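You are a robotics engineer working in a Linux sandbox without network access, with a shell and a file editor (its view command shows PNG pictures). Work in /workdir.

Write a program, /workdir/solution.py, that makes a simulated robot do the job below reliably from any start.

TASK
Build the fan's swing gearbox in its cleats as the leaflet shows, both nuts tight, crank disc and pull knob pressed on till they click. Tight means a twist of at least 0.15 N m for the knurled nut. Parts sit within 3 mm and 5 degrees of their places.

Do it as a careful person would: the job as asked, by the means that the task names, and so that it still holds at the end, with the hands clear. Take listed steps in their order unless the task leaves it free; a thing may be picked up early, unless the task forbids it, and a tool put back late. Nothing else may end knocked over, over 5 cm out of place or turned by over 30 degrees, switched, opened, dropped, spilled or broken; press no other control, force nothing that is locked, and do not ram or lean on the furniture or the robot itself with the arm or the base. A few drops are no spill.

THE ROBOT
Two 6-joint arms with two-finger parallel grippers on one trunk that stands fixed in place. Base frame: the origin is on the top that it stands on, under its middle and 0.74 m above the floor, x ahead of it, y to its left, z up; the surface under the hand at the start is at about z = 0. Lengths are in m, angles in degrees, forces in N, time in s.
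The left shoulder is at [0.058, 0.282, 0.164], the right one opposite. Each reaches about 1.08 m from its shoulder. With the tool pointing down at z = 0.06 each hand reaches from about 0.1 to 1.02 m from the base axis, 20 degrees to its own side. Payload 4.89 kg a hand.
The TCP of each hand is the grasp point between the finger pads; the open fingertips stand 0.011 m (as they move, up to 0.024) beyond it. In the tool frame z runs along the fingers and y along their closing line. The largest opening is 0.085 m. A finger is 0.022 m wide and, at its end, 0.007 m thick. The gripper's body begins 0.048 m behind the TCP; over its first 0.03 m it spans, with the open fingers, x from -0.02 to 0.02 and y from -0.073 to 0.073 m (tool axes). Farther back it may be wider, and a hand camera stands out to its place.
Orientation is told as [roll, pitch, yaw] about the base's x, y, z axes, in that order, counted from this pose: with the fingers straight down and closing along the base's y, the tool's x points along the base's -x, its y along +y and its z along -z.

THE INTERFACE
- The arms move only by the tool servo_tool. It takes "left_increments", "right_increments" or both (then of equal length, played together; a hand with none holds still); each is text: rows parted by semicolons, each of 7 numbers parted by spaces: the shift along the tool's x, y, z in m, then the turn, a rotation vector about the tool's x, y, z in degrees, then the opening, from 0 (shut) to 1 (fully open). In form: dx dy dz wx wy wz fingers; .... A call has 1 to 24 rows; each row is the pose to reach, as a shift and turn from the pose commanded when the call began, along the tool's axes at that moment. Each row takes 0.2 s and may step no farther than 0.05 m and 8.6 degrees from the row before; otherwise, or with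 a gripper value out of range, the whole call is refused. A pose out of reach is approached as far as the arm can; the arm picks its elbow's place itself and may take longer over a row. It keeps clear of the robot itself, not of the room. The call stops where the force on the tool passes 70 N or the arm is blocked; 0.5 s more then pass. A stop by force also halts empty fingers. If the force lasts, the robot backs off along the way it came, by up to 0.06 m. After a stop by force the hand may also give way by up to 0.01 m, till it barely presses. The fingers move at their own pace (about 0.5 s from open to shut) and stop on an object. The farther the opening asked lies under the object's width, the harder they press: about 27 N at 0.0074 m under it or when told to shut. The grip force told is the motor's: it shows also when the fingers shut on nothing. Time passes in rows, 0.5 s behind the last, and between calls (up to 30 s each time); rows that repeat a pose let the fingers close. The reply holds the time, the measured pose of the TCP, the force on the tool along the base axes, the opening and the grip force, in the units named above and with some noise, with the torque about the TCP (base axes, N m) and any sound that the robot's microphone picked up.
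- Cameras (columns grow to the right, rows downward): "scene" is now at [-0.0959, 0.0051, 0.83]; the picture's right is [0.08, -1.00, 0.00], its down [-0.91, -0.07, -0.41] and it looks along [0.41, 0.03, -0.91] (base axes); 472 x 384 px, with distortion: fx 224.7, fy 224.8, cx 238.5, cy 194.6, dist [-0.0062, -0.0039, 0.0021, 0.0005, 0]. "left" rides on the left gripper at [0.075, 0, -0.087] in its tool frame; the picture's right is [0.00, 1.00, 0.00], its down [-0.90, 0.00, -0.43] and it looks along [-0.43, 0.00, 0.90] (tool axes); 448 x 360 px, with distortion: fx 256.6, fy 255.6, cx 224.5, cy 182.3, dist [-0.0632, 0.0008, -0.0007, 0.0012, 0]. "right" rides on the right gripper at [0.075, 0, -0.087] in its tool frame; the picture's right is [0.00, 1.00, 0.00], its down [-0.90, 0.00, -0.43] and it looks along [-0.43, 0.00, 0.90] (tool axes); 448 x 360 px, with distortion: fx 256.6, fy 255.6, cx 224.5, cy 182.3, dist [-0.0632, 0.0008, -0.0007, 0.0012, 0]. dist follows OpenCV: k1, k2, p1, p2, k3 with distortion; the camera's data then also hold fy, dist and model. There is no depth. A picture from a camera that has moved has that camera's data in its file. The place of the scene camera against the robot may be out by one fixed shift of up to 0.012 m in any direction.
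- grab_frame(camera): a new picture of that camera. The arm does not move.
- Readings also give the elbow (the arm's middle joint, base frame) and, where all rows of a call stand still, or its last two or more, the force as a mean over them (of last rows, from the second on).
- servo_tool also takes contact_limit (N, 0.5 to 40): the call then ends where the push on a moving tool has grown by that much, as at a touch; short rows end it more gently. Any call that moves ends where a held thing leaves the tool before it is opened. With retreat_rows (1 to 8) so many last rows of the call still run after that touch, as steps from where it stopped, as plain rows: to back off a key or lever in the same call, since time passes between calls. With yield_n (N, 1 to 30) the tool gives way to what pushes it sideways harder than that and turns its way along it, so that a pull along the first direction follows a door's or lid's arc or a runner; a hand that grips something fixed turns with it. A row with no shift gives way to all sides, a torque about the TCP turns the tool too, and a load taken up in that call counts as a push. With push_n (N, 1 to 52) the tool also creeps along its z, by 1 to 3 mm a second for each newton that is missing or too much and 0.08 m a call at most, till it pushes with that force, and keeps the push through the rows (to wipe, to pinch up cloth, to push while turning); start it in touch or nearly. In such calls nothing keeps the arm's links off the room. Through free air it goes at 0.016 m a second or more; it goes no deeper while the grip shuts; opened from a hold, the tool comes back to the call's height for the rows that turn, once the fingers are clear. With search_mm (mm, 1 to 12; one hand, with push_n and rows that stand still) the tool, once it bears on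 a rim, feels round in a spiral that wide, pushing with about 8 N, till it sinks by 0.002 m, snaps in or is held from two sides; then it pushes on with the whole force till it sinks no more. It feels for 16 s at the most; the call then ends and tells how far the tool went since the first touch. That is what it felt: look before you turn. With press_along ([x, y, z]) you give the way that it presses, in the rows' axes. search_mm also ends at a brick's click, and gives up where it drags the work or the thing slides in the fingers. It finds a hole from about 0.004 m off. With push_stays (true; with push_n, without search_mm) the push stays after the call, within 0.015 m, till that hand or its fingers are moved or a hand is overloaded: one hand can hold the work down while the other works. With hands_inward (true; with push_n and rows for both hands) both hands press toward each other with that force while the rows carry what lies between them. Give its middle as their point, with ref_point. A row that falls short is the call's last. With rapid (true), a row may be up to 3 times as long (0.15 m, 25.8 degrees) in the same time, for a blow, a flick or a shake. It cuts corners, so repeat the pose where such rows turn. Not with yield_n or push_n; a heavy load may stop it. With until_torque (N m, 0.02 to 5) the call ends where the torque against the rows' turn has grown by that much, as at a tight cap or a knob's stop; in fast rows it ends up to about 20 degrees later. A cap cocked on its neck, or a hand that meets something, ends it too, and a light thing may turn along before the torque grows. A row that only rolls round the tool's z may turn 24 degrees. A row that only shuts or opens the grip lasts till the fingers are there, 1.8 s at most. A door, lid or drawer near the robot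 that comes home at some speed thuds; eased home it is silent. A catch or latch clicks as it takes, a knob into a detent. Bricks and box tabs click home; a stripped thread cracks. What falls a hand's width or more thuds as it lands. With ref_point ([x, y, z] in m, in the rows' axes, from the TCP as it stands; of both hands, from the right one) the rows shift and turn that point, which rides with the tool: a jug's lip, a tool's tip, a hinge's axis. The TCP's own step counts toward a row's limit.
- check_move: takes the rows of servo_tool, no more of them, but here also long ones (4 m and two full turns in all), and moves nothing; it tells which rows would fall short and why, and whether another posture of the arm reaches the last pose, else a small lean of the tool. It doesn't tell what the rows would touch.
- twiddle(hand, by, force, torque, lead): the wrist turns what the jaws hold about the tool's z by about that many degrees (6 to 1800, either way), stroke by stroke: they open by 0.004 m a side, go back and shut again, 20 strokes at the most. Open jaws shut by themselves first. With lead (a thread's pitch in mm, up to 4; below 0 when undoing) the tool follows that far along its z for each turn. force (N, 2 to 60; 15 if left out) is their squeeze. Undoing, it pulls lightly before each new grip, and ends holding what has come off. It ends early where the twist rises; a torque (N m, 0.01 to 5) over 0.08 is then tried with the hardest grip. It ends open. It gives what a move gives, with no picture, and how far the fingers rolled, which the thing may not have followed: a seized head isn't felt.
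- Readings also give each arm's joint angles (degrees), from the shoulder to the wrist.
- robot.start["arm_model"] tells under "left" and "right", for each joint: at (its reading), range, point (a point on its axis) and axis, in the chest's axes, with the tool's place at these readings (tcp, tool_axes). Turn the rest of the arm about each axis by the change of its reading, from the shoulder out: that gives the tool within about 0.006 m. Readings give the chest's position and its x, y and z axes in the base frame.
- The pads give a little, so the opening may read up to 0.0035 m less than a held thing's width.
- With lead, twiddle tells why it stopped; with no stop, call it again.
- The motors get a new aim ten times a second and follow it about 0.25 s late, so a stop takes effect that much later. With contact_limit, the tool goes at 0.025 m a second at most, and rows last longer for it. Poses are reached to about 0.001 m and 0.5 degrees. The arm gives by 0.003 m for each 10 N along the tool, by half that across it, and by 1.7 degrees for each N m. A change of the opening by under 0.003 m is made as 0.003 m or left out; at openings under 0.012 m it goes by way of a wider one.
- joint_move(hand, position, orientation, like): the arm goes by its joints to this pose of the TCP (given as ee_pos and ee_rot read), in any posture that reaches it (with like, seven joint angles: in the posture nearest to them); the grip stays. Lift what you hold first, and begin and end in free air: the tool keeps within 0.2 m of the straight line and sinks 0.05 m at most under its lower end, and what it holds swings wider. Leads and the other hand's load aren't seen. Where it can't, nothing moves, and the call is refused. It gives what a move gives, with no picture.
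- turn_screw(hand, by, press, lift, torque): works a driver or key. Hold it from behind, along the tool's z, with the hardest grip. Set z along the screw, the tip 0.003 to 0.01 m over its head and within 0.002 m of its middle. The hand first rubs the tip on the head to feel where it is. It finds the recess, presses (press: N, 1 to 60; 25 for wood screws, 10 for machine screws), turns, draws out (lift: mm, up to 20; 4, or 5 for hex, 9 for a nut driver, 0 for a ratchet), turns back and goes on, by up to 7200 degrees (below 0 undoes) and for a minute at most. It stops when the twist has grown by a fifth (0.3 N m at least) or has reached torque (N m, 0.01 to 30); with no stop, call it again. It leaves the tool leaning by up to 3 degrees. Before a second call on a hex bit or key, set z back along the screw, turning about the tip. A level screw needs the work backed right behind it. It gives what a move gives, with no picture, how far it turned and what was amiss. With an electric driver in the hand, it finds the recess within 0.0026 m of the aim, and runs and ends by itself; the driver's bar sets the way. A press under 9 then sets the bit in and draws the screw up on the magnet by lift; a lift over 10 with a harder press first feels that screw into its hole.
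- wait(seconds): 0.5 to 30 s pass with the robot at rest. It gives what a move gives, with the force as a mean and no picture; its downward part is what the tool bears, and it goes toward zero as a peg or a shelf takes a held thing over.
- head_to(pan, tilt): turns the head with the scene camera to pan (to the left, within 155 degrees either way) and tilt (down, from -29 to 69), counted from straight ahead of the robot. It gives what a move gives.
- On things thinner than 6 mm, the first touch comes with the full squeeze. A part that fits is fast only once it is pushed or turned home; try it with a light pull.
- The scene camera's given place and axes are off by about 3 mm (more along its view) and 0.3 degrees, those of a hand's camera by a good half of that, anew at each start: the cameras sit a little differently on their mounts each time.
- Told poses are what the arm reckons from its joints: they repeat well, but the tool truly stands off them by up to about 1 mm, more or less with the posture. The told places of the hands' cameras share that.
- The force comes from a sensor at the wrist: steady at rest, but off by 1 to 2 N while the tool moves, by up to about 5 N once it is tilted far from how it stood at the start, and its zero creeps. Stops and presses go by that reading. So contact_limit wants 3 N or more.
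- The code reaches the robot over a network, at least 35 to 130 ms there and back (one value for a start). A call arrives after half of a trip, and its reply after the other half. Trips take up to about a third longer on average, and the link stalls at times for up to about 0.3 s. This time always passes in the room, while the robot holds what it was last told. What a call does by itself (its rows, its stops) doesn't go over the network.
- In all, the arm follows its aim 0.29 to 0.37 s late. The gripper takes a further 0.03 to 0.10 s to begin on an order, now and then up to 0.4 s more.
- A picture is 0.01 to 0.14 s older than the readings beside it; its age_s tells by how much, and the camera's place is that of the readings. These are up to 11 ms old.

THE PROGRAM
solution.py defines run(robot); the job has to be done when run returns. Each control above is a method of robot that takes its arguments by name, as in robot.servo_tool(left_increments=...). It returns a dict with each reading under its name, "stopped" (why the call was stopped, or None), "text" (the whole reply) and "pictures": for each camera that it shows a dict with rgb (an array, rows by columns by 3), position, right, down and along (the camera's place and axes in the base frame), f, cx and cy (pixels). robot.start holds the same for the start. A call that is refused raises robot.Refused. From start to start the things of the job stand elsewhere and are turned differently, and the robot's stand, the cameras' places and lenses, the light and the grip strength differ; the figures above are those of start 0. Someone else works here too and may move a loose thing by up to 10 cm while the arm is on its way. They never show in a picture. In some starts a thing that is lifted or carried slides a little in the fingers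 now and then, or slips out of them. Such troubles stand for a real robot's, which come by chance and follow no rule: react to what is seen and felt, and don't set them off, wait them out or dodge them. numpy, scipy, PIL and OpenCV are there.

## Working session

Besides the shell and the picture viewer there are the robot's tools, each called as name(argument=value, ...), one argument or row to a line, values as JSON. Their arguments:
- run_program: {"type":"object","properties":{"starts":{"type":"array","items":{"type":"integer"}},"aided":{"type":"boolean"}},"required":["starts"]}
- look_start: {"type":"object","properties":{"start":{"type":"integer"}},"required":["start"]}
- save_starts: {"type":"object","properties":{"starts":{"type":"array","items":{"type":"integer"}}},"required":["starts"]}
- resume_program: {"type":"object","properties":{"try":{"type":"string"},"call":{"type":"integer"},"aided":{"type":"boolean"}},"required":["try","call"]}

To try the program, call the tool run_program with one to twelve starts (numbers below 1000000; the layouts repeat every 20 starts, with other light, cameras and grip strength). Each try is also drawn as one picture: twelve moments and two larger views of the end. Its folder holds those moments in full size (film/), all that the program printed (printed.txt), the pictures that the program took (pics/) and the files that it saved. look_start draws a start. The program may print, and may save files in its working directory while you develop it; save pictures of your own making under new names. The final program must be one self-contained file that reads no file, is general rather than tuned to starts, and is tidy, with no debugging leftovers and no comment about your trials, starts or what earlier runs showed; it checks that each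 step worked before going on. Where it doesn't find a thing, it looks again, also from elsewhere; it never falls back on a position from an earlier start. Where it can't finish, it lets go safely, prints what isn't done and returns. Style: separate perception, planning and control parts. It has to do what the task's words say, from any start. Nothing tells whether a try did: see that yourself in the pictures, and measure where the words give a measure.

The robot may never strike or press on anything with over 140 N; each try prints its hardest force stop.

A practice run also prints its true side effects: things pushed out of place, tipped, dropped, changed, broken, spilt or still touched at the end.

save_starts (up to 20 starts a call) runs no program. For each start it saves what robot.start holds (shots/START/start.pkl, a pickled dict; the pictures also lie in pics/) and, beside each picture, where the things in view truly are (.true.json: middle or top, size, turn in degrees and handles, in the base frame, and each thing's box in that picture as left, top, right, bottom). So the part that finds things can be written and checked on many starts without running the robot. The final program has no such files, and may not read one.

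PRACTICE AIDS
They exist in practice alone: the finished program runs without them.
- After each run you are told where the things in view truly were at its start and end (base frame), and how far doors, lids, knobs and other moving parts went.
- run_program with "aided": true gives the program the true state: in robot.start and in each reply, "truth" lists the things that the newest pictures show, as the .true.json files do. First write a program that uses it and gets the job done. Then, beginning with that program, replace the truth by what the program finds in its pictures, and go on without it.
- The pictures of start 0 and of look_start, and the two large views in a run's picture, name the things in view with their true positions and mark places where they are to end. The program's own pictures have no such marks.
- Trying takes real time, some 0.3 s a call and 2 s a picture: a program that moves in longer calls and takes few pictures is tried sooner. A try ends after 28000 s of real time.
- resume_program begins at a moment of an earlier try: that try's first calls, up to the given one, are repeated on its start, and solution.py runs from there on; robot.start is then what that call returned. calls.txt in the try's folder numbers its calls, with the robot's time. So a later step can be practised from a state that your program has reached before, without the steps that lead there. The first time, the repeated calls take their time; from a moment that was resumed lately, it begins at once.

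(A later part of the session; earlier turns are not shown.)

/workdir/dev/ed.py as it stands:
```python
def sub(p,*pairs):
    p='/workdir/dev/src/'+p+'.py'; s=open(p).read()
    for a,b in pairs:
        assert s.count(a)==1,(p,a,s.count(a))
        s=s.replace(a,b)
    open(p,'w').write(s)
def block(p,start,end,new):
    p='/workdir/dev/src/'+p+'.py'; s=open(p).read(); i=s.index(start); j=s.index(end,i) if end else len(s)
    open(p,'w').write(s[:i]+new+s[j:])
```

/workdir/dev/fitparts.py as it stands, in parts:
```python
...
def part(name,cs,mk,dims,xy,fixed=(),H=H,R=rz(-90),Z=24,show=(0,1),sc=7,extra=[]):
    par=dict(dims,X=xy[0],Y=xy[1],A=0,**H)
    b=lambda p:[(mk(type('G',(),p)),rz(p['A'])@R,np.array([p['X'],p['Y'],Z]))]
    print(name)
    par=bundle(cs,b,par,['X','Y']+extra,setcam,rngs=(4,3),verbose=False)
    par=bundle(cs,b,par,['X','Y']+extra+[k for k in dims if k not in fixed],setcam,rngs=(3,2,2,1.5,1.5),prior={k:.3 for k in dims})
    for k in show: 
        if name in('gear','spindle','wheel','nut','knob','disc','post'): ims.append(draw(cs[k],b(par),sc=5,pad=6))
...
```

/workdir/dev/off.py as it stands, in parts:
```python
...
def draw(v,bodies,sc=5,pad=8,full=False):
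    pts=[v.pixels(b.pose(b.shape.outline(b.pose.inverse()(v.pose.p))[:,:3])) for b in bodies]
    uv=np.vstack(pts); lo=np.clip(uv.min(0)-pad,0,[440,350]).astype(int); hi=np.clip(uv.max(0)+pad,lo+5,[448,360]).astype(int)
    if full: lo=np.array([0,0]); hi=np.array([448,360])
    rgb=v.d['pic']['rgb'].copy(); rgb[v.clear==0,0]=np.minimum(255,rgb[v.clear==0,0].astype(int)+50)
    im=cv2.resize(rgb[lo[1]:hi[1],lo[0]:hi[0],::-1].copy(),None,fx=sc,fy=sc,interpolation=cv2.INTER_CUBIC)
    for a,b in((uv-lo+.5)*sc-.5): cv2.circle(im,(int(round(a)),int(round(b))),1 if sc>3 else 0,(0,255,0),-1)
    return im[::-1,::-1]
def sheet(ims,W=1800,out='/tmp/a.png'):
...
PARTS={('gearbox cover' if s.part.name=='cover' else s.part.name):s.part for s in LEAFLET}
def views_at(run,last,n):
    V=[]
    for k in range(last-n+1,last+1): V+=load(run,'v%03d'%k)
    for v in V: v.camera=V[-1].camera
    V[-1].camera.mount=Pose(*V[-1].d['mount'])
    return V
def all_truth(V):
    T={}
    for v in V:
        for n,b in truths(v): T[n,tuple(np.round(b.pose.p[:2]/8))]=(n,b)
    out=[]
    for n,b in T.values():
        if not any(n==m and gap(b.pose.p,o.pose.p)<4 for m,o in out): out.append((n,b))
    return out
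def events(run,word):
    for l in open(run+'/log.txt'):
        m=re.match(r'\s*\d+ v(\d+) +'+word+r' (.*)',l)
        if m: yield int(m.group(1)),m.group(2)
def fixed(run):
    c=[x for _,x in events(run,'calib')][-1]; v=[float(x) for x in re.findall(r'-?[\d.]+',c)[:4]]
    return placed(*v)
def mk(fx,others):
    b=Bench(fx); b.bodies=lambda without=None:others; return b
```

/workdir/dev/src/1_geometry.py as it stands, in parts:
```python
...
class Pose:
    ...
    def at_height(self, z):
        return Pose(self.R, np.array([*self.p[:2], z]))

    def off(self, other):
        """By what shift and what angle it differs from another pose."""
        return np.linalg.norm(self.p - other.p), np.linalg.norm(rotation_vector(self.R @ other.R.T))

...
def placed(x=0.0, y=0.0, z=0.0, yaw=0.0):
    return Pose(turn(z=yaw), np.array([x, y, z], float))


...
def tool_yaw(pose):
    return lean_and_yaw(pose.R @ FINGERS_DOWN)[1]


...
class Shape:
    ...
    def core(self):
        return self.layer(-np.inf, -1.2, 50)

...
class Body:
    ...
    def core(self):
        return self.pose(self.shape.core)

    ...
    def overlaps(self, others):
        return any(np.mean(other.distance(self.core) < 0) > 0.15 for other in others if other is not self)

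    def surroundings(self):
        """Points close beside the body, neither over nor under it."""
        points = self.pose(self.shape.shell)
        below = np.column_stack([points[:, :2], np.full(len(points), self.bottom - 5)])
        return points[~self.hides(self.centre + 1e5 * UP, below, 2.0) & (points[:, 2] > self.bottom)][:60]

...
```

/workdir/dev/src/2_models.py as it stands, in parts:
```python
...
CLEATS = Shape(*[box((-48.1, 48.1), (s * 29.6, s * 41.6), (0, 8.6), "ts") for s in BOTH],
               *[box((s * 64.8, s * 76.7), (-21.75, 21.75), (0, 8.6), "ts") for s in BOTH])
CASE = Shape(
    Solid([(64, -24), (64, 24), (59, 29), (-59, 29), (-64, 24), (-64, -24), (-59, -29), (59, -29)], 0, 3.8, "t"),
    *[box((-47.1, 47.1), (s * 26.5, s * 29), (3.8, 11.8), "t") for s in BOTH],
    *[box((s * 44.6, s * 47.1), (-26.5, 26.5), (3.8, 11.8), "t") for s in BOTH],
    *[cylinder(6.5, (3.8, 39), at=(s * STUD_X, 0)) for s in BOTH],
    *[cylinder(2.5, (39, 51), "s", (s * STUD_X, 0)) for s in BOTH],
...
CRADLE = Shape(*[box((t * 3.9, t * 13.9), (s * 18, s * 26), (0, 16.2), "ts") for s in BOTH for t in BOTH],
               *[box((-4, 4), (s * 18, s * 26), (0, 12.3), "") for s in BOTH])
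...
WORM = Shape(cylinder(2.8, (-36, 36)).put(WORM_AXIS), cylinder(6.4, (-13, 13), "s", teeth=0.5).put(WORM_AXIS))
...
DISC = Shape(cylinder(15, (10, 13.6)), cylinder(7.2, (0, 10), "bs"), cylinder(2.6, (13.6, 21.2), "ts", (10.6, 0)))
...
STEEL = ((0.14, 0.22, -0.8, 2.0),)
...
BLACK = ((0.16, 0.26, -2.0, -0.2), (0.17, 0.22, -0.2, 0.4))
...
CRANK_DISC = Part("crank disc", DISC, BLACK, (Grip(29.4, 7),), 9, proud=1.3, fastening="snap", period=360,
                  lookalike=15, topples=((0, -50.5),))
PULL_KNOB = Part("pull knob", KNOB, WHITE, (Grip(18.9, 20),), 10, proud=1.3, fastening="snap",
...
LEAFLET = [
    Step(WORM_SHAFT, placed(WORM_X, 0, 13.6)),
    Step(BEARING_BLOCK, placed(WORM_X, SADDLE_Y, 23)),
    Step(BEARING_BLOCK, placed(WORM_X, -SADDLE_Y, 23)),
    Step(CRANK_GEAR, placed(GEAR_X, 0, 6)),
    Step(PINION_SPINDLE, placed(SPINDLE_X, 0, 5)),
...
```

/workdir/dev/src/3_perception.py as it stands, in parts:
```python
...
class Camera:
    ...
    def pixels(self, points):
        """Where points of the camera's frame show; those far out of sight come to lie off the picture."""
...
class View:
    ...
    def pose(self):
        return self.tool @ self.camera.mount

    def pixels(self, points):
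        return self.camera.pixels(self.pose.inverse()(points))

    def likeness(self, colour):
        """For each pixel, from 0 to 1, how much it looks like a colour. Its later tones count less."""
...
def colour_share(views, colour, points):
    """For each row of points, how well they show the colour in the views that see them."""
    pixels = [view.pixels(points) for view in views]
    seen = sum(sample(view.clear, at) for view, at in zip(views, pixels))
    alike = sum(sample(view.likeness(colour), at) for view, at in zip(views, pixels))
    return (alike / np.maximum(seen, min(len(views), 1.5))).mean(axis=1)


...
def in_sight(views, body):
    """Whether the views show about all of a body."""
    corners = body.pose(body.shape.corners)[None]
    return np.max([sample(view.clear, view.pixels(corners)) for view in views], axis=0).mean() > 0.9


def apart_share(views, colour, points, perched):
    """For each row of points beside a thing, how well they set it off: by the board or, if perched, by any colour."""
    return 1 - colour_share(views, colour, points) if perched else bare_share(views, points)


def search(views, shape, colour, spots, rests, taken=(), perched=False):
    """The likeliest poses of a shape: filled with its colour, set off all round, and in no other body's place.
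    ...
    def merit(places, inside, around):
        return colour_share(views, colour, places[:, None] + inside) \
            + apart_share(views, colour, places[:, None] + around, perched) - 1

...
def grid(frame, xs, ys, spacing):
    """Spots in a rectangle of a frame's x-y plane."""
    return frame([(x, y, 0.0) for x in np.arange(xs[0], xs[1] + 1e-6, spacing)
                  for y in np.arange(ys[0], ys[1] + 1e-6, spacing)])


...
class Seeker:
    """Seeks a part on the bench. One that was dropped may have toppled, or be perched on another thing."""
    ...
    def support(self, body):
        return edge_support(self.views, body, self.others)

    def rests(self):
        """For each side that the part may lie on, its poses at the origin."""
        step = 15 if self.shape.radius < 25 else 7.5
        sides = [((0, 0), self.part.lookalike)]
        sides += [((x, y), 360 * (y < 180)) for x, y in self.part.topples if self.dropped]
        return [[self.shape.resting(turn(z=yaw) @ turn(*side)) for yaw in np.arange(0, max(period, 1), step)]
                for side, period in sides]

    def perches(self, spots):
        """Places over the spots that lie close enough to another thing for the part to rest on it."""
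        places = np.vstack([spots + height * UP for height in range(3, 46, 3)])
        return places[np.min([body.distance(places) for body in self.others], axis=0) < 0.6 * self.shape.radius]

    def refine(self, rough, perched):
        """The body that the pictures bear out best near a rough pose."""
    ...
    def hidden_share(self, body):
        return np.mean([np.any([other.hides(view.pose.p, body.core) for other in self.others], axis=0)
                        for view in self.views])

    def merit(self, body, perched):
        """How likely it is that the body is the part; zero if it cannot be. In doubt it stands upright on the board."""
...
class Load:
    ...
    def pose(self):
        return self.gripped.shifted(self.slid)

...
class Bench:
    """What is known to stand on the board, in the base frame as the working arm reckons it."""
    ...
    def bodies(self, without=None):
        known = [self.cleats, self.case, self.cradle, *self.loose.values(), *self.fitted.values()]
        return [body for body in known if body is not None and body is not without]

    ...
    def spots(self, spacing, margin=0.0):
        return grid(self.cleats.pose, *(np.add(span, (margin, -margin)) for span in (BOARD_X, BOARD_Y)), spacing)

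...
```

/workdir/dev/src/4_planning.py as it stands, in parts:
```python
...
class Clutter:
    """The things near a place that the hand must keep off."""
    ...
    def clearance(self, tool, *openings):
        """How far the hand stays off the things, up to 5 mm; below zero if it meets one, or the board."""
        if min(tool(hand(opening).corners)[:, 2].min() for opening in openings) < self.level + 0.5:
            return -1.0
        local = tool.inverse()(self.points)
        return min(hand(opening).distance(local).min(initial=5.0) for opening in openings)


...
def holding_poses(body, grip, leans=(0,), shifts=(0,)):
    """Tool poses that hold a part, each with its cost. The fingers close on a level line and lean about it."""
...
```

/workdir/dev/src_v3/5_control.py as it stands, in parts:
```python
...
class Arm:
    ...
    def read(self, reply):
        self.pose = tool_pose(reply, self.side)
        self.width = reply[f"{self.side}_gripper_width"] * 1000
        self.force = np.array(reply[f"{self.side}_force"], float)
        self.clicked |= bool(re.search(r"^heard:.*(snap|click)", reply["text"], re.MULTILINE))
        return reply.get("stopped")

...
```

```bash
cd /workdir && cat > /tmp/w1.py <<'E'
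exec(open('/workdir/dev/off.py').read())
ims=[]
for run,ks in(('runs/023_start7',(25,26,27,57)),('runs/023_start11',(25,26,27,57)),('runs/023_start15',(37,38,39,40))):
    fx=fixed(run)
    for k in ks:
        v=views_at(run,k,1)[0]
        t=[t for t in v.d['truth'] if 'worm shaft' in t['name']]
        if not t: continue
        if k==ks[0]: print(t[0])
        c=v.pixels(np.array(t[0]['centre'])[None]*1000)[0].astype(int)
        x0,y0=np.clip(c-[75,60],0,[448-150,360-120]); im=v.d['pic']['rgb'][y0:y0+120,x0:x0+150,::-1]
        ims.append(cv2.resize(im,None,fx=3,fy=3,interpolation=cv2.INTER_CUBIC)[::-1,::-1])
sheet(ims)
E
python /tmp/w1.py
```

```text
{'name': 'worm shaft', 'centre': [0.235, 0.037, 0.039], 'size': [0.013, 0.072, 0.013], 'yaw': -83.0, 'tilt': 37, 'foot_top_z': [0.031, 0.048]}
{'name': 'worm shaft', 'centre': [0.225, 0.04, 0.039], 'size': [0.013, 0.072, 0.013], 'yaw': 70.0, 'tilt': 119, 'foot_top_z': [0.03, 0.048]}
{'name': 'worm shaft', 'centre': [0.244, 0.052, 0.03], 'size': [0.013, 0.072, 0.013], 'yaw': 68.0, 'tilt': 116, 'foot_top_z': [0.022, 0.039]}
```

View /tmp/a.png

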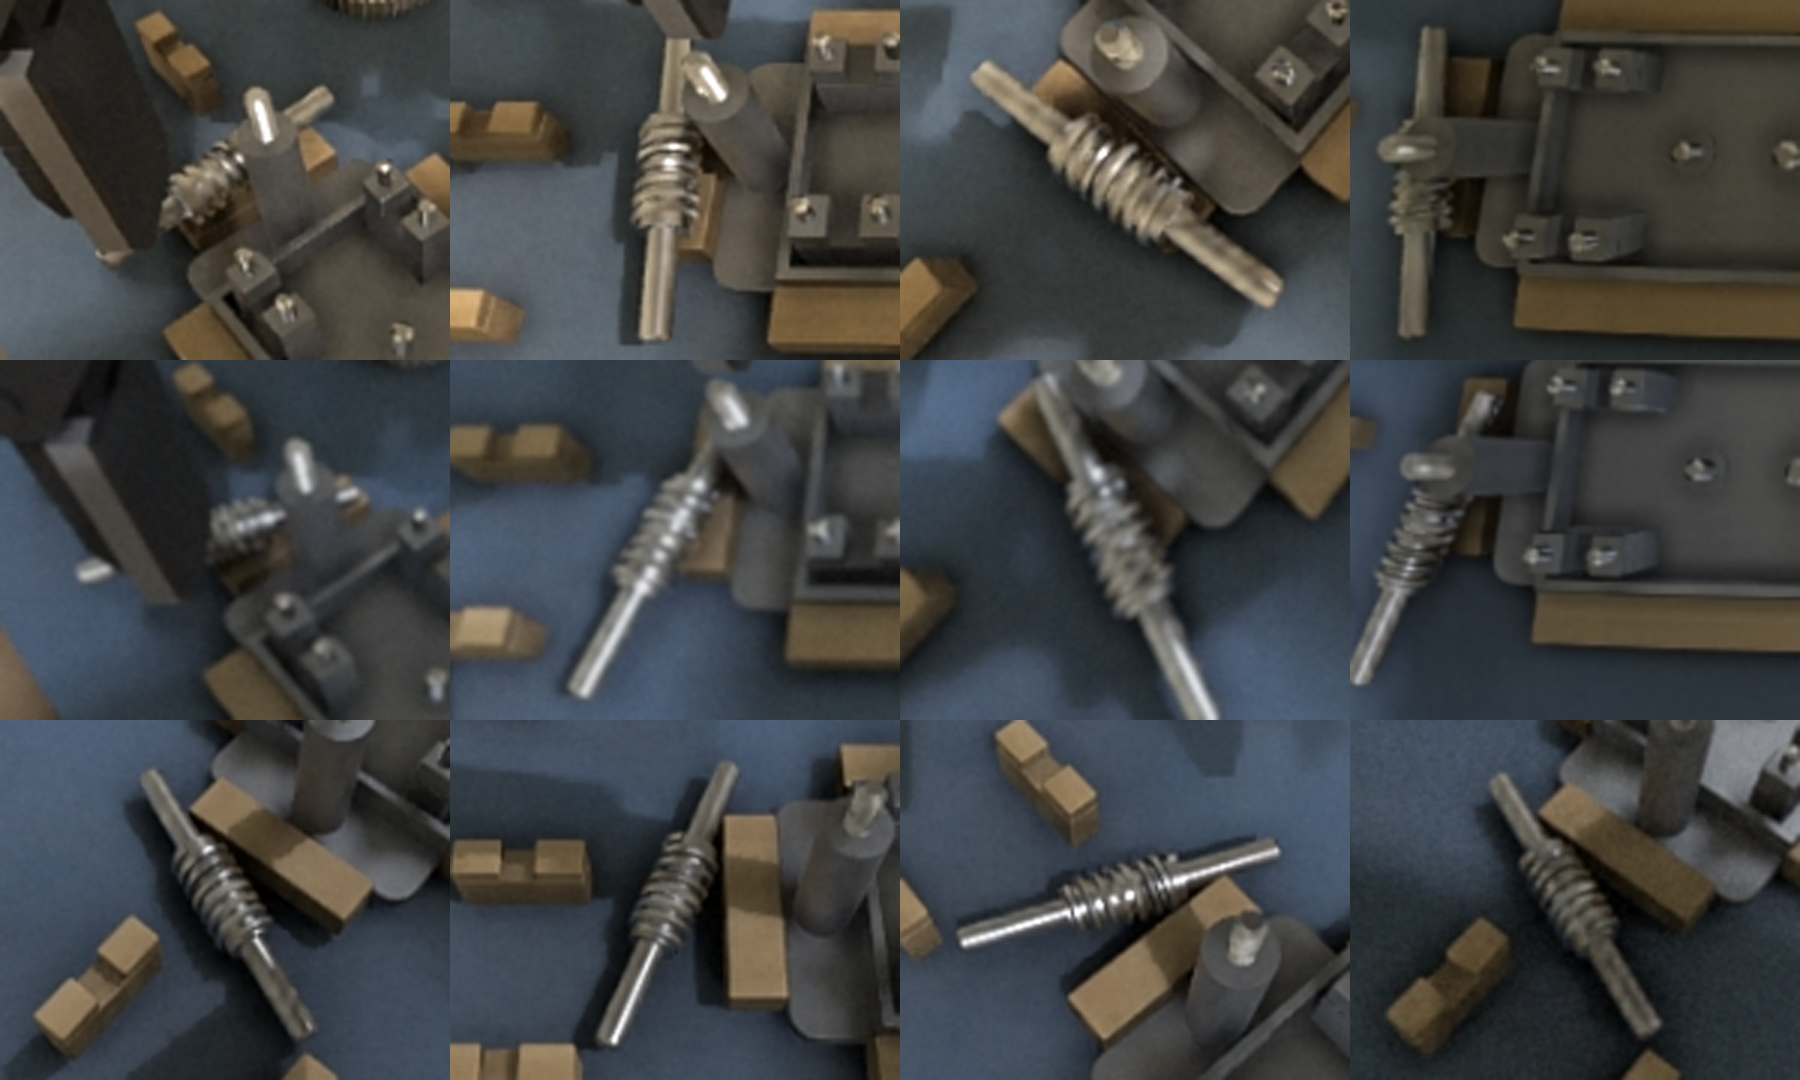

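```bash
cd /workdir && cat > /tmp/w2.py <<'E'
exec(open('/workdir/dev/off.py').read())
import time
for run,ks in(('runs/023_start7',(46,56,61,31)),('runs/023_start11',(46,56,61,31))):
    fx=fixed(run)
    for k in ks:
        V=views_at(run,k,5 if k>31 else 4); T=all_truth(V); name='worm shaft'
        t=[t for v in V for t in v.d['truth'] if name in t['name']]
        if not t: print(run,k,'unseen',V[0].side); continue
        t=t[0]
        others=[Body(CLEATS,fx),Body(CASE,fx),Body(CRADLE,fx@placed(-120,-15,0))]+[b for n,b in T if n not in(name,'gear case')]
        S=Seeker(V,PARTS[name],mk(fx,others),True)
        tp=placed(t['centre'][0]*1000,t['centre'][1]*1000,t['centre'][2]*1000-6.4,t['yaw'])
        b=S.refine(tp,True); 
        q=lambda b:(b.centre,round(b.pose.yaw),round(b.pose.tilt),'e%.2f c%.2f a%.2f hid%.2f'%(S.support(b),colour_share(V,STEEL,b.core[None])[0],apart_share(V,STEEL,b.surroundings()[None],True)[0],S.hidden_share(b)),in_sight(V,b),b.overlaps(others),round(S.merit(b,True),2))
        print(run,k,V[0].side,'truth',*q(Body(WORM,tp))); print('   refined',*q(b))
        t0=time.time()
        for p in search(V,WORM,STEEL,S.perches(Bench(fx).spots(3)),S.rests()[0],others,True): print('   cand',*q(Body(WORM,p))); print('      ->',*q(S.refine(p,True)))
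        print(time.time()-t0)
E
python /tmp/w2.py
```

```text
runs/023_start7 46 right truth [235.  37.  39.] -83 0 e0.41 c0.36 a0.71 hid0.49 True False 0.0
   refined [235.58  36.26  42.62] -89 8 e0.84 c0.31 a0.78 hid0.49 True False 0.0
   cand [ 221.  -158.2   42.4] 90 0 e0.06 c0.73 a0.86 hid0.00 True False 0.0
      -> [ 224.05 -151.02   32.09] 93 30 e0.16 c0.65 a0.84 hid0.51 True True 0.0
   cand [227.  -89.2  39.4] 53 0 e0.15 c0.78 a0.77 hid0.11 True False 0.0
      -> [234.58 -86.79  35.09] 55 10 e0.29 c0.68 a0.55 hid0.68 True True 0.0
   cand [263.  -92.2  33.4] 105 0 e0.22 c0.75 a0.78 hid0.00 True False 0.0
      -> [251.5  -89.39  26.75] 113 4 e0.53 c0.67 a0.57 hid0.77 True True 0.0
14.506119966506958
runs/023_start7 56 left truth [235.  37.  39.] -83 0 e0.65 c0.62 a0.69 hid0.00 True False 1.04
   refined [234.99  37.15  39.67] -82 1 e0.70 c0.62 a0.70 hid0.00 True False 1.1
   cand [221.   30.8  36.4] 172 0 e0.20 c0.71 a0.78 hid0.01 True False 0.0
      -> [220.15  18.69  39.8 ] 168 1 e0.44 c0.61 a0.66 hid0.06 True False 0.0
   cand [320.   81.8  45.4] 75 0 e0.11 c0.65 a0.81 hid0.32 True False 0.0
      -> [315.75  85.97  47.51] 74 5 e0.17 c0.70 a0.73 hid0.40 True True 0.0
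   cand [233.   36.8  42.4] 135 0 e0.33 c0.70 a0.76 hid0.00 True False 0.0
      -> [233.41  28.01  35.15] 123 3 e0.43 c0.66 a0.62 hid0.07 True False 0.0
12.16570234298706
runs/023_start7 61 right truth [235.  37.  39.] -83 0 e0.36 c0.32 a0.73 hid0.48 True False 0.0
   refined [235.06  36.33  42.44] -90 9 e0.77 c0.32 a0.77 hid0.48 True False 0.0
   cand [ 221.  -158.2   42.4] 75 0 e0.04 c0.72 a0.87 hid0.00 True False 0.0
      -> [ 210.14 -149.41   37.26] 75 2 e0.11 c0.48 a0.86 hid0.31 True True 0.0
   cand [260.  -89.2  36.4] 150 0 e0.16 c0.81 a0.73 hid0.06 True False 0.0
      -> [262.91 -92.74  25.87] 145 2 e0.22 c0.48 a0.74 hid0.78 True True 0.0
   cand [266.  -83.2  33.4] 0 0 e0.14 c0.86 a0.68 hid0.14 True False 0.0
      -> [266.52 -74.77  25.76] -8 1 e0.56 c0.72 a0.65 hid0.86 True True 0.0
12.547425746917725
runs/023_start7 31 left truth [235.  37.  39.] -83 0 e0.54 c0.58 a0.71 hid0.12 True False 0.93
   refined [234.63  37.25  39.98] -83 0 e0.75 c0.58 a0.72 hid0.11 True False 1.14
   cand [ 212.  -146.2   51.4] 98 0 e0.11 c0.79 a0.88 hid0.00 True False 0.0
      -> [ 218.05 -150.82   41.93] 98 0 e0.15 c0.76 a0.78 hid0.02 True False 0.0
   cand [ 212.  -158.2   45.4] 30 0 e0.06 c0.83 a0.84 hid0.02 False False 0.0
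      -> [ 213.37 -165.53   53.99] 28 3 e0.25 c0.41 a0.84 hid0.00 False False 0.0
   cand [ 218.  -152.2   45.4] 0 0 e0.12 c0.82 a0.81 hid0.02 True False 0.0
      -> [ 224.77 -165.07   36.61] 1 11 e0.32 c0.74 a0.76 hid0.48 True True 0.0
9.4791898727417
runs/023_start11 46 right truth [225.  40.  39.] 70 0 e0.34 c0.38 a0.73 hid0.32 True False 0.0
   refined [226.38  41.23  39.93] 71 1 e0.75 c0.38 a0.71 hid0.37 True False 0.0
   cand [ 220.6 -160.9   45.5] 98 0 e0.06 c0.72 a0.88 hid0.00 True False 0.0
      -> [ 200.17 -155.02   28.2 ] 102 18 e0.13 c0.34 a0.79 hid0.58 True False 0.0
   cand [262.6 -91.9  33.5] 105 0 e0.22 c0.78 a0.77 hid0.00 True False 0.0
      -> [250.96 -87.73  23.89] 108 10 e0.51 c0.68 a0.56 hid0.94 True True 0.0
   cand [ 211.6 -160.9   42.5] 165 0 e0.09 c0.62 a0.90 hid0.00 True False 0.0
      -> [ 218.72 -149.76   43.72] 178 10 e0.12 c0.48 a0.76 hid0.00 True False 0.0
12.19290280342102
runs/023_start11 56 left truth [225.  40.  39.] 70 0 e0.44 c0.56 a0.61 hid0.00 True False 0.0
   refined [225.42  40.5   40.77] 71 0 e0.63 c0.57 a0.64 hid0.00 True False 0.99
   cand [223.6  43.1  54.5] 112 0 e0.21 c0.59 a0.84 hid0.00 True False 0.0
      -> [228.16  35.37  44.9 ] 106 6 e0.35 c0.57 a0.70 hid0.00 True False 0.0
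   cand [256.6  25.1  48.5] 90 0 e0.27 c0.81 a0.62 hid0.04 True False 0.0
      -> [250.16  18.97  37.33] 84 11 e0.47 c0.78 a0.51 hid0.32 True True 0.0
   cand [217.6  37.1  39.5] 0 0 e0.21 c0.65 a0.78 hid0.00 True False 0.0
      -> [218.59  24.78  27.49] 4 8 e0.38 c0.67 a0.59 hid0.45 True True 0.0
11.232314348220825
runs/023_start11 61 right truth [225.  40.  39.] 70 0 e0.34 c0.42 a0.78 hid0.32 False False 0.0
   refined [226.01  41.84  38.55] 71 0 e0.69 c0.47 a0.76 hid0.38 False False 0.0
   cand [ 220.6 -157.9   42.5] 90 0 e0.04 c0.73 a0.87 hid0.00 True False 0.0
      -> [ 213.37 -153.5    38.6 ] 95 3 e0.10 c0.60 a0.85 hid0.30 True True 0.0
   cand [262.6 -88.9  36.5] 158 0 e0.19 c0.81 a0.71 hid0.05 True False 0.0
      -> [265.57 -80.35  28.26] 172 11 e0.28 c0.80 a0.61 hid0.64 True True 0.0
   cand [ 220.6 -166.9   51.5] 158 0 e0.04 c0.64 a0.87 hid0.00 True False 0.0
      -> [ 226.09 -172.78   44.1 ] 166 5 e0.20 c0.40 a0.74 hid0.00 True False 0.0
12.128181457519531
runs/023_start11 31 left truth [225.  40.  39.] 70 0 e0.38 c0.65 a0.66 hid0.02 True False 0.0
   refined [225.32  40.71  39.97] 71 1 e0.61 c0.64 a0.71 hid0.02 True False 1.02
   cand [ 208.6 -151.9   48.5] 30 0 e0.06 c0.73 a0.88 hid0.00 True False 0.0
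      -> [ 209.69 -149.94   39.91] 18 2 e0.12 c0.71 a0.80 hid0.10 True False 0.0
   cand [ 217.6 -151.9   45.5] 0 0 e0.07 c0.76 a0.82 hid0.02 True False 0.0
      -> [ 224.63 -162.42   33.77] 0 7 e0.21 c0.75 a0.81 hid0.78 True True 0.0
   cand [ 211.6 -142.9   48.5] 105 0 e0.11 c0.69 a0.89 hid0.00 True False 0.0
      -> [ 216.73 -150.07   41.9 ] 102 6 e0.14 c0.68 a0.77 hid0.02 True False 0.0
9.784113883972168
```

```bash
cd /workdir && grep -A3 "discover {'shaft0'" runs/023_start15/log.txt | cut -c1-200; cat > /tmp/w3.py <<'E'
exec(open('/workdir/dev/off.py').read())
run='runs/023_start15'; fx=fixed(run); V=views_at(run,39,3); T=all_truth(V); name='worm shaft'
b=Bench(fx); b.cradle=Body(CRADLE,fx@placed(-120,-15,0)); st=LEAFLET[0]
w=[x for n,x in T if n==name][0]; w.pose=w.pose.at_height(fx.p[2]); b.loose[st]=w
print(fx.p,fx.yaw,w.pose.p,w.pose.yaw)
others=Clutter(b.bodies(without=w),w.pose.p,b.level)
for g in st.part.grips:
    for pose,cost in holding_poses(w,g,(0,-15,15,-25,25),(0,-4,4,-7,7)):
        if tool_yaw(pose)>0: print(g.width,round(tool_yaw(pose)),round(180-pose.tilt),pose.p,round(cost,1),[round(others.clearance(pose,g.width,g.width+s),1) for s in(11,5)],round(Clutter([w],w.pose.p,b.level).clearance(pose,g.width+2),1))
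E
python /tmp/w3.py
```

```text
 196 v036 discover {'shaft0': [245, 52]} gone []
 207 v039 confirm worm shaft 3 [244.3  52.2  24.1] yaw 68.4 tilt 0.0 e0.70 c0.70 b0.83 TRUE [244, 52] z22 yaw 68 tilt 116
 226 v042 confirm worm shaft 3 [244.   52.6  24.1] yaw 68.6 tilt 0.0 e0.74 c0.57 b0.83 TRUE [244, 52] z22 yaw 68 tilt 116
 234 v042 Stopped: the worm shaft cannot be taken where it lies.
[241.9 -35.4  24.1] -89.99999999999999 [244.   52.   24.1] 68.00000000000001
72 68 0 [244.    52.    40.93] 0.8 [np.float64(-6.7), np.float64(-6.8)] 1.0
72 68 0 [242.5   48.29  40.93] 2.1 [np.float64(-5.5), np.float64(-5.5)] 1.0
72 68 0 [245.5   55.71  40.93] 2.1 [np.float64(-6.8), np.float64(-6.8)] 1.0
72 68 0 [241.38  45.51  40.93] 3.1 [np.float64(-2.8), np.float64(-2.8)] 1.0
72 68 0 [246.62  58.49  40.93] 3.1 [np.float64(-6.9), np.float64(-6.9)] 1.0
72 68 15 [242.9   49.28  42.96] 3.8 [np.float64(-6.3), np.float64(-6.3)] 1.0
72 68 15 [241.4   45.57  42.96] 5.7 [np.float64(-3.4), np.float64(-3.8)] 1.0
72 68 15 [244.4   52.99  42.96] 4.0 [np.float64(-6.8), np.float64(-6.8)] 1.0
72 68 15 [245.52  55.77  42.96] 4.7 [np.float64(-6.9), np.float64(-6.9)] 1.0
72 68 15 [245.1   54.72  42.96] 3.8 [np.float64(-6.8), np.float64(-6.8)] 1.0
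72 68 15 [243.6   51.01  42.96] 4.0 [np.float64(-6.7), np.float64(-6.8)] 1.0
72 68 15 [246.6   58.43  42.96] 5.7 [np.float64(-6.9), np.float64(-6.9)] 1.0
72 68 15 [242.48  48.23  42.96] 4.7 [np.float64(-5.2), np.float64(-5.2)] 1.0
72 68 25 [242.21  47.56  43.84] 6.4 [np.float64(-5.2), np.float64(-5.2)] 1.0
72 68 25 [243.7   51.27  43.84] 5.9 [np.float64(-6.6), np.float64(-6.6)] 1.0
72 68 25 [245.79  56.44  43.84] 6.4 [np.float64(-6.8), np.float64(-6.8)] 1.0
72 68 25 [244.3   52.73  43.84] 5.9 [np.float64(-6.7), np.float64(-6.8)] 1.0
```

```bash
cd /workdir && grep -n "crank disc\|disc10" runs/023_start1/log.txt | cut -c1-190 | tail -22; grep -n "load d" runs/023_start1/log.txt | tail -3 | cut -c1-200; grep -h "slid" runs/02[0-3]_start*/log.txt | grep -o " m-\?[0-9.]*" | sed 's/ m//' | python -c "
import sys,numpy as np
x=np.array([float(v) for v in sys.stdin if v.strip()]); print(len(x),np.histogram(x,[-1,0,.2,.3,.4,.5,.6,.7,.8,.9,1.01]))"
```

```text
1:  46 v010 discover {'cover7': [317, -85], 'gear3': [322, 190], 'disc10': [217, -60], 'knob11': [217, -120], 'nut8': [267, -185], 'nut9': [207, -185]} gone []
155:1657 v235 confirm crank disc 3 [216.9 -59.9  23.9] yaw -89.1 tilt 0.0 e0.58 c0.68 b1.00 TRUE [217, -60] z24 yaw -90 tilt 0
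157:1678 v237 take True crank disc yaw 60 -> 59 lean 0 -> 0 hold [ 0.   0.  30.4] w 29.9 call 1705
158:1680 v237 INJECTED crank disc 54
161:1693 v240 misfit crank disc None case [-0.5  0.6] 0.2  TRUE [196, -41] z16 yaw -141 tilt 49
162:1705 v244 misfit crank disc None case [-0.2  0.7] 0.1  TRUE [196, -41] z16 yaw -141 tilt 49
163:1722 v249 discover {'disc10': [197, -39]} gone []
164:1734 v252 confirm crank disc 3 [196.  -42.2  24. ] yaw -115.7 tilt 0.0 e0.42 c0.69 b1.00 TRUE [196, -41] z16 yaw -141 tilt 49
166:1757 v254 take True crank disc yaw 30 -> 56 lean 0 -> 0 hold [ 0.   0.  30.4] w 29.2 call 1768
194:1883 v270 misfit crank disc None case [-0.3  0.2] 0.1  TRUE [249, 56] z58 yaw -103 tilt 49
195:1896 v274 misfit crank disc None case [-0.2  0.3] -0.0  TRUE [249, 56] z58 yaw -103 tilt 49
199:1985 v294 discover {'disc10': [248, 60, 20]} gone []
200:2006 v297 confirm crank disc 3 [242.1  59.3  69.7] yaw -104.3 tilt 46.1 e0.54 c0.77 b0.00 TRUE [249, 56] z58 yaw -103 tilt 49
201:2028 v300 confirm crank disc 3 [241.4  58.8  71.4] yaw -98.1 tilt 46.9 e0.68 c0.92 b0.00 TRUE [249, 56] z58 yaw -103 tilt 49
202:2040 v300 worm shaft, bearing block, bearing block, large crank gear, pinion spindle, worm wheel, clutch ring, cover, knurled nut, knurled nut, Stopped: the crank disc cannot be taken wh
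203:Not done: crank disc, pull knob.
144:1446 v224   load d [-0.3  0.  -0. ] [ 0.1  0.  -0. ] e0.73 est [ 207.1 -185.3   23.9] yaw -0.0 tilt 0.1  TRUE [207, -185] z24 yaw -90 tilt 2
156:1675 v237   load d [-0.  0. -0.] [ 0.3 -0.1  0. ] e0.61 est [217.  -60.   23.8] yaw -89.2 tilt 0.3  TRUE [217, -60] z24 yaw -90 tilt 0
165:1754 v254   load d [-0.1 -0.  -0. ] [-0.2  0.  -0. ] e0.41 est [196.2 -42.2  24.2] yaw -115.7 tilt 0.2  TRUE [197, -41] z16 yaw -141 tilt 49
771 (array([  0,   0,   1,   6,  50,  78,  88, 256, 232,  60]), array([-1.  ,  0.  ,  0.2 ,  0.3 ,  0.4 ,  0.5 ,  0.6 ,  0.7 ,  0.8 ,
        0.9 ,  1.01]))
```

```bash
cd /workdir && python - <<'E'
exec(open('dev/ed.py').read())
sub('2_models',("topples=((0, -50.5),))","topples=((0, -50.5), (0, -161.7)))"))
E
grep -h -A3 "INJECTED crank disc" runs/02[23]_start*/log.txt | grep misfit | cut -c1-150
cat > /tmp/w4.py <<'E'
exec(open('/workdir/dev/off.py').read())
ims=[]
for run,k in(('runs/023_start1',252),('runs/023_start4',237),('runs/023_start4',244),('runs/023_start1',235)):
    fx=fixed(run); V=views_at(run,k,3); T=all_truth(V); name='crank disc'
    t=[t for v in V for t in v.d['truth'] if name in t['name']][0]
    others=[Body(CLEATS,fx),Body(CASE,fx)]+[b for n,b in T if n not in(name,'gear case')]
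    S=Seeker(V,PARTS[name],mk(fx,others),True); spots=grid(placed(t['centre'][0]*1000,t['centre'][1]*1000,fx.p[2]),(-24,24),(-24,24),2)
    q=lambda b:(b.centre,round(b.pose.yaw),round(b.pose.tilt),'e%.2f c%.2f a%.2f'%(S.support(b),colour_share(V,BLACK,b.core[None])[0],apart_share(V,BLACK,b.surroundings()[None],False)[0]),round(S.merit(b,False),2))
    print(run,k,t)
    for rests in S.rests():
        B=[S.refine(p,False) for p in search(V,DISC,BLACK,spots,rests,others)]
        for b in B: print('  ',*q(b))
        if B and k!=244: b=max(B,key=S.support); ims+=[draw(v,[b],4) for v in V[::2]]
sheet(ims)
E
python /tmp/w4.py
```

```text
1340 v172 misfit crank disc None case [-0.3 -0.7] -0.2  TRUE [375, -155] z17 yaw -74 tilt 49
1756 v295 misfit crank disc None case [0.4 0.7] 0.3  TRUE [168, -107] z24 yaw -102 tilt 0
1653 v264 misfit crank disc None case [-0.6  0.4] 0.7  TRUE [218, -159] z24 yaw -110 tilt 0
1693 v240 misfit crank disc None case [-0.5  0.6] 0.2  TRUE [196, -41] z16 yaw -141 tilt 49
1410 v206 misfit crank disc None case [-0.7 -0.3] 0.5  TRUE [222, -142] z24 yaw -95 tilt 0
1484 v214 misfit crank disc None case [-0.8 -0.1] -0.8  TRUE [266, -152] z16 yaw 89 tilt 161
runs/023_start1 252 {'name': 'crank disc', 'centre': [0.196, -0.041, 0.037], 'size': [0.03, 0.03, 0.022], 'yaw': -141.0, 'tilt': 49, 'foot_top_z': [0.016, 0.057]}
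   [195.46 -42.76  35.11] 11 0 e0.41 c0.67 a0.98 1.05
   [192.43 -42.27  35.08] -16 0 e0.39 c0.66 a0.89 1.01
   [194.92 -40.79  35.1 ] 0 0 e0.37 c0.70 a0.96 0.0
   [196.28 -43.01  36.87] -141 50 e0.43 c0.67 a1.00 0.93
   [195.95 -42.85  36.9 ] -155 50 e0.44 c0.68 a0.98 0.94
   [202.9  -41.36  36.63] -169 52 e0.32 c0.68 a0.84 0.0
   [197.52 -41.83  32.1 ] 79 161 e0.42 c0.68 a1.00 0.93
   [201.31 -39.26  32.  ] -155 162 e0.35 c0.69 a0.91 0.0
   [193.93 -41.43  32.11] 39 162 e0.40 c0.64 a0.98 0.88
runs/023_start4 237 {'name': 'crank disc', 'centre': [0.265, -0.156, 0.032], 'size': [0.03, 0.03, 0.022], 'yaw': 83.0, 'tilt': 161, 'foot_top_z': [0.016, 0.047]}
   [ 264.25 -156.41   34.5 ] -127 0 e0.39 c0.76 a1.00 1.07
   [ 263.99 -152.6    34.54] -99 0 e0.35 c0.78 a0.98 0.0
   [ 264.03 -156.1    34.53] -91 0 e0.38 c0.75 a1.00 0.0
   [ 262.39 -152.2    36.22] -117 51 e0.36 c0.80 a0.95 0.0
   [ 263.54 -155.97   36.13] 95 51 e0.32 c0.78 a0.95 0.0
   [ 264.06 -150.29   36.14] 7 52 e0.32 c0.77 a0.89 0.0
   [ 265.43 -155.14   31.29] 131 166 e0.54 c0.77 a1.00 1.07
   [ 265.59 -155.23   31.2 ] -152 168 e0.59 c0.77 a1.00 1.12
   [ 265.7  -155.68   31.27] 100 167 e0.51 c0.75 a0.99 1.04
runs/023_start4 244 {'name': 'crank disc', 'centre': [0.265, -0.159, 0.032], 'size': [0.03, 0.03, 0.022], 'yaw': 83.0, 'tilt': 161, 'foot_top_z': [0.016, 0.047]}
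   [ 263.48 -159.71   34.55] -170 0 e0.40 c0.75 a1.00 1.08
   [ 263.26 -155.85   34.56] -137 0 e0.35 c0.77 a1.00 0.0
   [ 263.55 -159.64   34.54] 126 0 e0.41 c0.75 a0.99 1.08
   [ 261.9  -154.89   36.4 ] -67 50 e0.33 c0.79 a0.97 0.0
   [ 263.03 -160.66   36.47] 24 49 e0.40 c0.74 a0.97 0.91
   [ 267.23 -153.41   36.35] -148 50 e0.26 c0.75 a0.92 0.0
   [ 266.95 -156.64   31.65] 76 160 e0.35 c0.78 a1.00 0.0
   [ 264.94 -159.18   31.75] 63 162 e0.65 c0.74 a1.00 1.17
   [ 265.11 -159.14   31.6 ] 147 163 e0.64 c0.74 a1.00 1.16
runs/023_start1 235 {'name': 'crank disc', 'centre': [0.217, -0.06, 0.035], 'size': [0.03, 0.03, 0.022], 'yaw': -90.0, 'tilt': 0, 'foot_top_z': [0.024, 0.046]}
   [216.6  -59.85  35.  ] -89 0 e0.57 c0.61 a1.00 1.2
   [213.3  -58.27  35.14] 13 0 e0.38 c0.61 a0.90 0.99
   [213.3  -58.27  35.14] 13 0 e0.38 c0.61 a0.90 0.99
   [214.76 -60.02  36.81] -132 50 e0.40 c0.65 a0.94 0.88
   [214.02 -62.62  36.74] 122 51 e0.38 c0.62 a0.90 0.84
   [221.21 -60.74  36.78] -168 51 e0.33 c0.62 a0.83 0.0
   [220.13 -58.21  32.16] -159 160 e0.39 c0.66 a0.97 0.88
   [218.96 -57.88  32.06] 124 162 e0.41 c0.63 a0.98 0.89
   [213.28 -58.96  31.96] 178 163 e0.38 c0.64 a0.76 0.8
```

View /tmp/a.png

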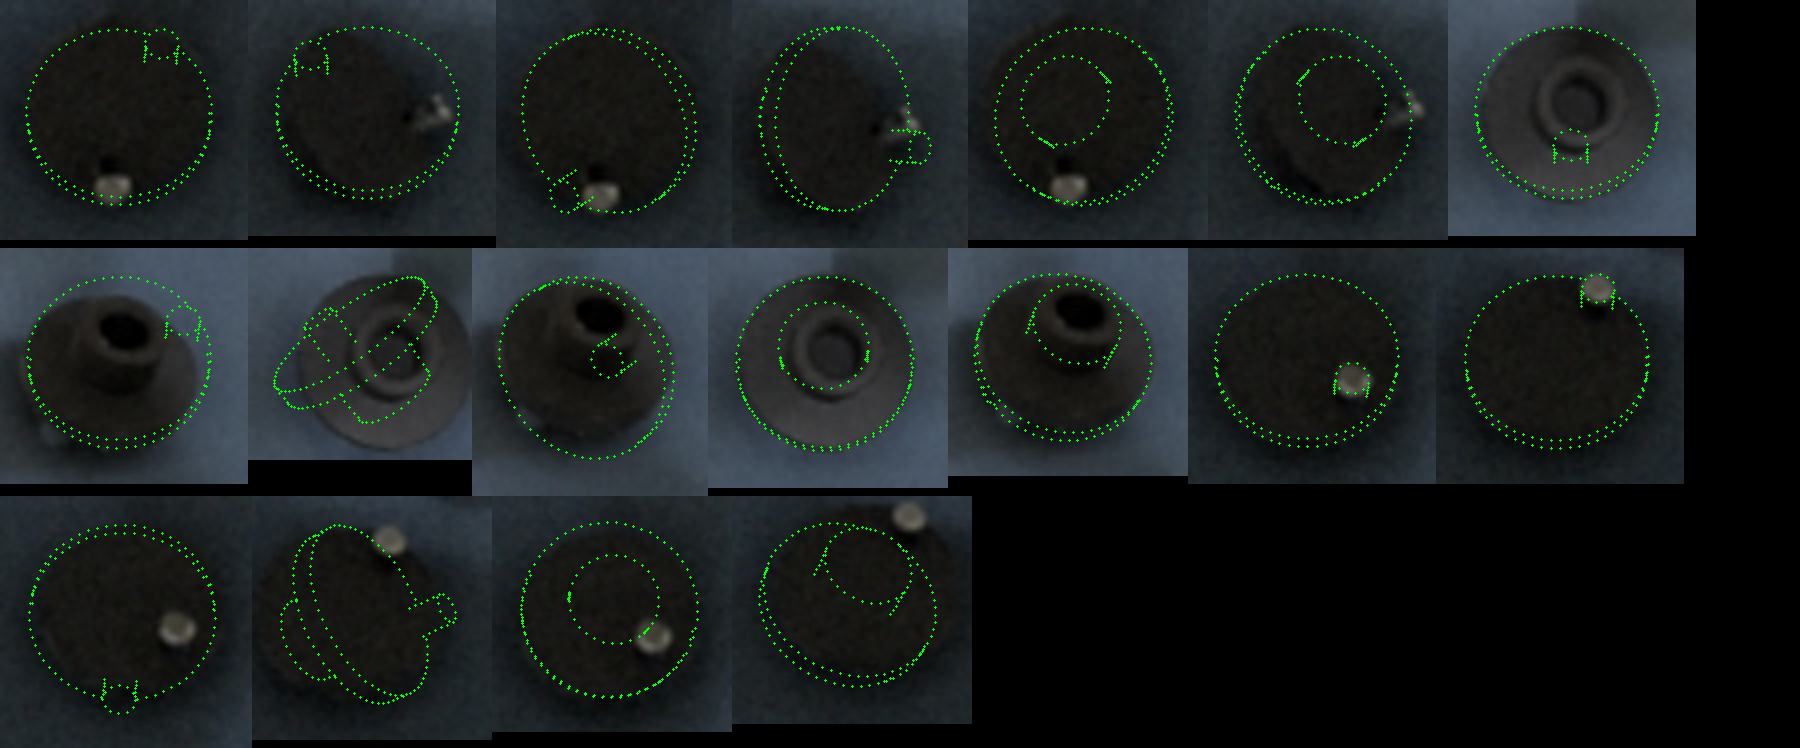

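```bash
cd /workdir && cat > /tmp/w5.py <<'E'
exec(open('/workdir/dev/off.py').read())
ims=[]
print([l for l in os.popen('grep -l "TRUE .375, -155" runs/022_start*/log.txt')])
r=os.popen('grep -l "TRUE .375, -155" runs/022_start*/log.txt').read().split('/log')[0]
print(os.popen('grep "crank disc" %s/log.txt | cut -c1-170'%r).read())
k2=[k for k,x in events(r,'confirm crank disc')][1]
for run,k in(('runs/023_start1',252),(r,k2),('runs/023_start4',237),('runs/023_start1',235)):
    fx=fixed(run); V=views_at(run,k,3); name='crank disc'
    t=[t for v in V for t in v.d['truth'] if name in t['name']][0]
    for v in V:
        c=v.pixels(np.array(t['centre'])[None]*1000)[0].astype(int); x0,y0=np.clip(c-37,0,[448-75,360-75]); s=np.s_[y0:y0+75,x0:x0+75]
        im=(255*(v.d['pic']['rgb'][s][...,::-1]/255.)**.5).astype(np.uint8); L=np.dstack([v.likeness(BLACK)[s]*255]*3).astype(np.uint8)
        ims+=[cv2.resize(i,None,fx=4,fy=4,interpolation=cv2.INTER_CUBIC)[::-1,::-1] for i in(im,L)]
sheet(ims)
E
python /tmp/w5.py
```

```text
['runs/022_start15/log.txt\n']
1300 v167 confirm crank disc 3 [ 216.8 -159.8   24. ] yaw -90.2 tilt 0.0 e0.73 c0.78 b1.00 TRUE [217, -160] z24 yaw -90 tilt 0
1321 v169 take True crank disc yaw -60 -> -60 lean 0 -> 0 hold [ 0.   0.  30.4] w 30.1 call 1281
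1327 v169 INJECTED crank disc -50
1340 v172 misfit crank disc None case [-0.3 -0.7] -0.2  TRUE [375, -155] z17 yaw -74 tilt 49
1352 v176 misfit crank disc None case [-0.3 -0.5] -0.3  TRUE [375, -155] z17 yaw -74 tilt 49
1381 v184 confirm crank disc 3 [ 374.4 -146.7   29.8] yaw -77.3 tilt 49.4 e0.64 c0.80 b1.00 TRUE [375, -155] z17 yaw -74 tilt 49
1401 v186 take True crank disc yaw -87 -> -90 lean 30 -> 19 hold [ 3.7  0.  29.8] w 30.1 call 1351
1423 v189 confirm crank disc 3 [328.  -96.3  24.1] yaw -83.4 tilt 0.2 e0.76 c0.87 b1.00 TRUE [328, -96] z24 yaw -83 tilt 0
1442 v191 take True crank disc yaw -45 -> -52 lean 0 -> 0 hold [ 0.  -0.  30.4] w 30.1 call 1381
1471 v196 misfit crank disc [0.2 0.4 0. ] 1.2deg e0.67 c0.65 case [-0.7 -0.4] -0.1  TRUE [242, -52] z66 yaw -90 tilt 0
1471 v196 built crank disc call 1406
1529 v206 worm shaft, bearing block, bearing block, large crank gear, pinion spindle, worm wheel, clutch ring, cover, knurled nut, knurled nut, crank disc, pull knob, The
```

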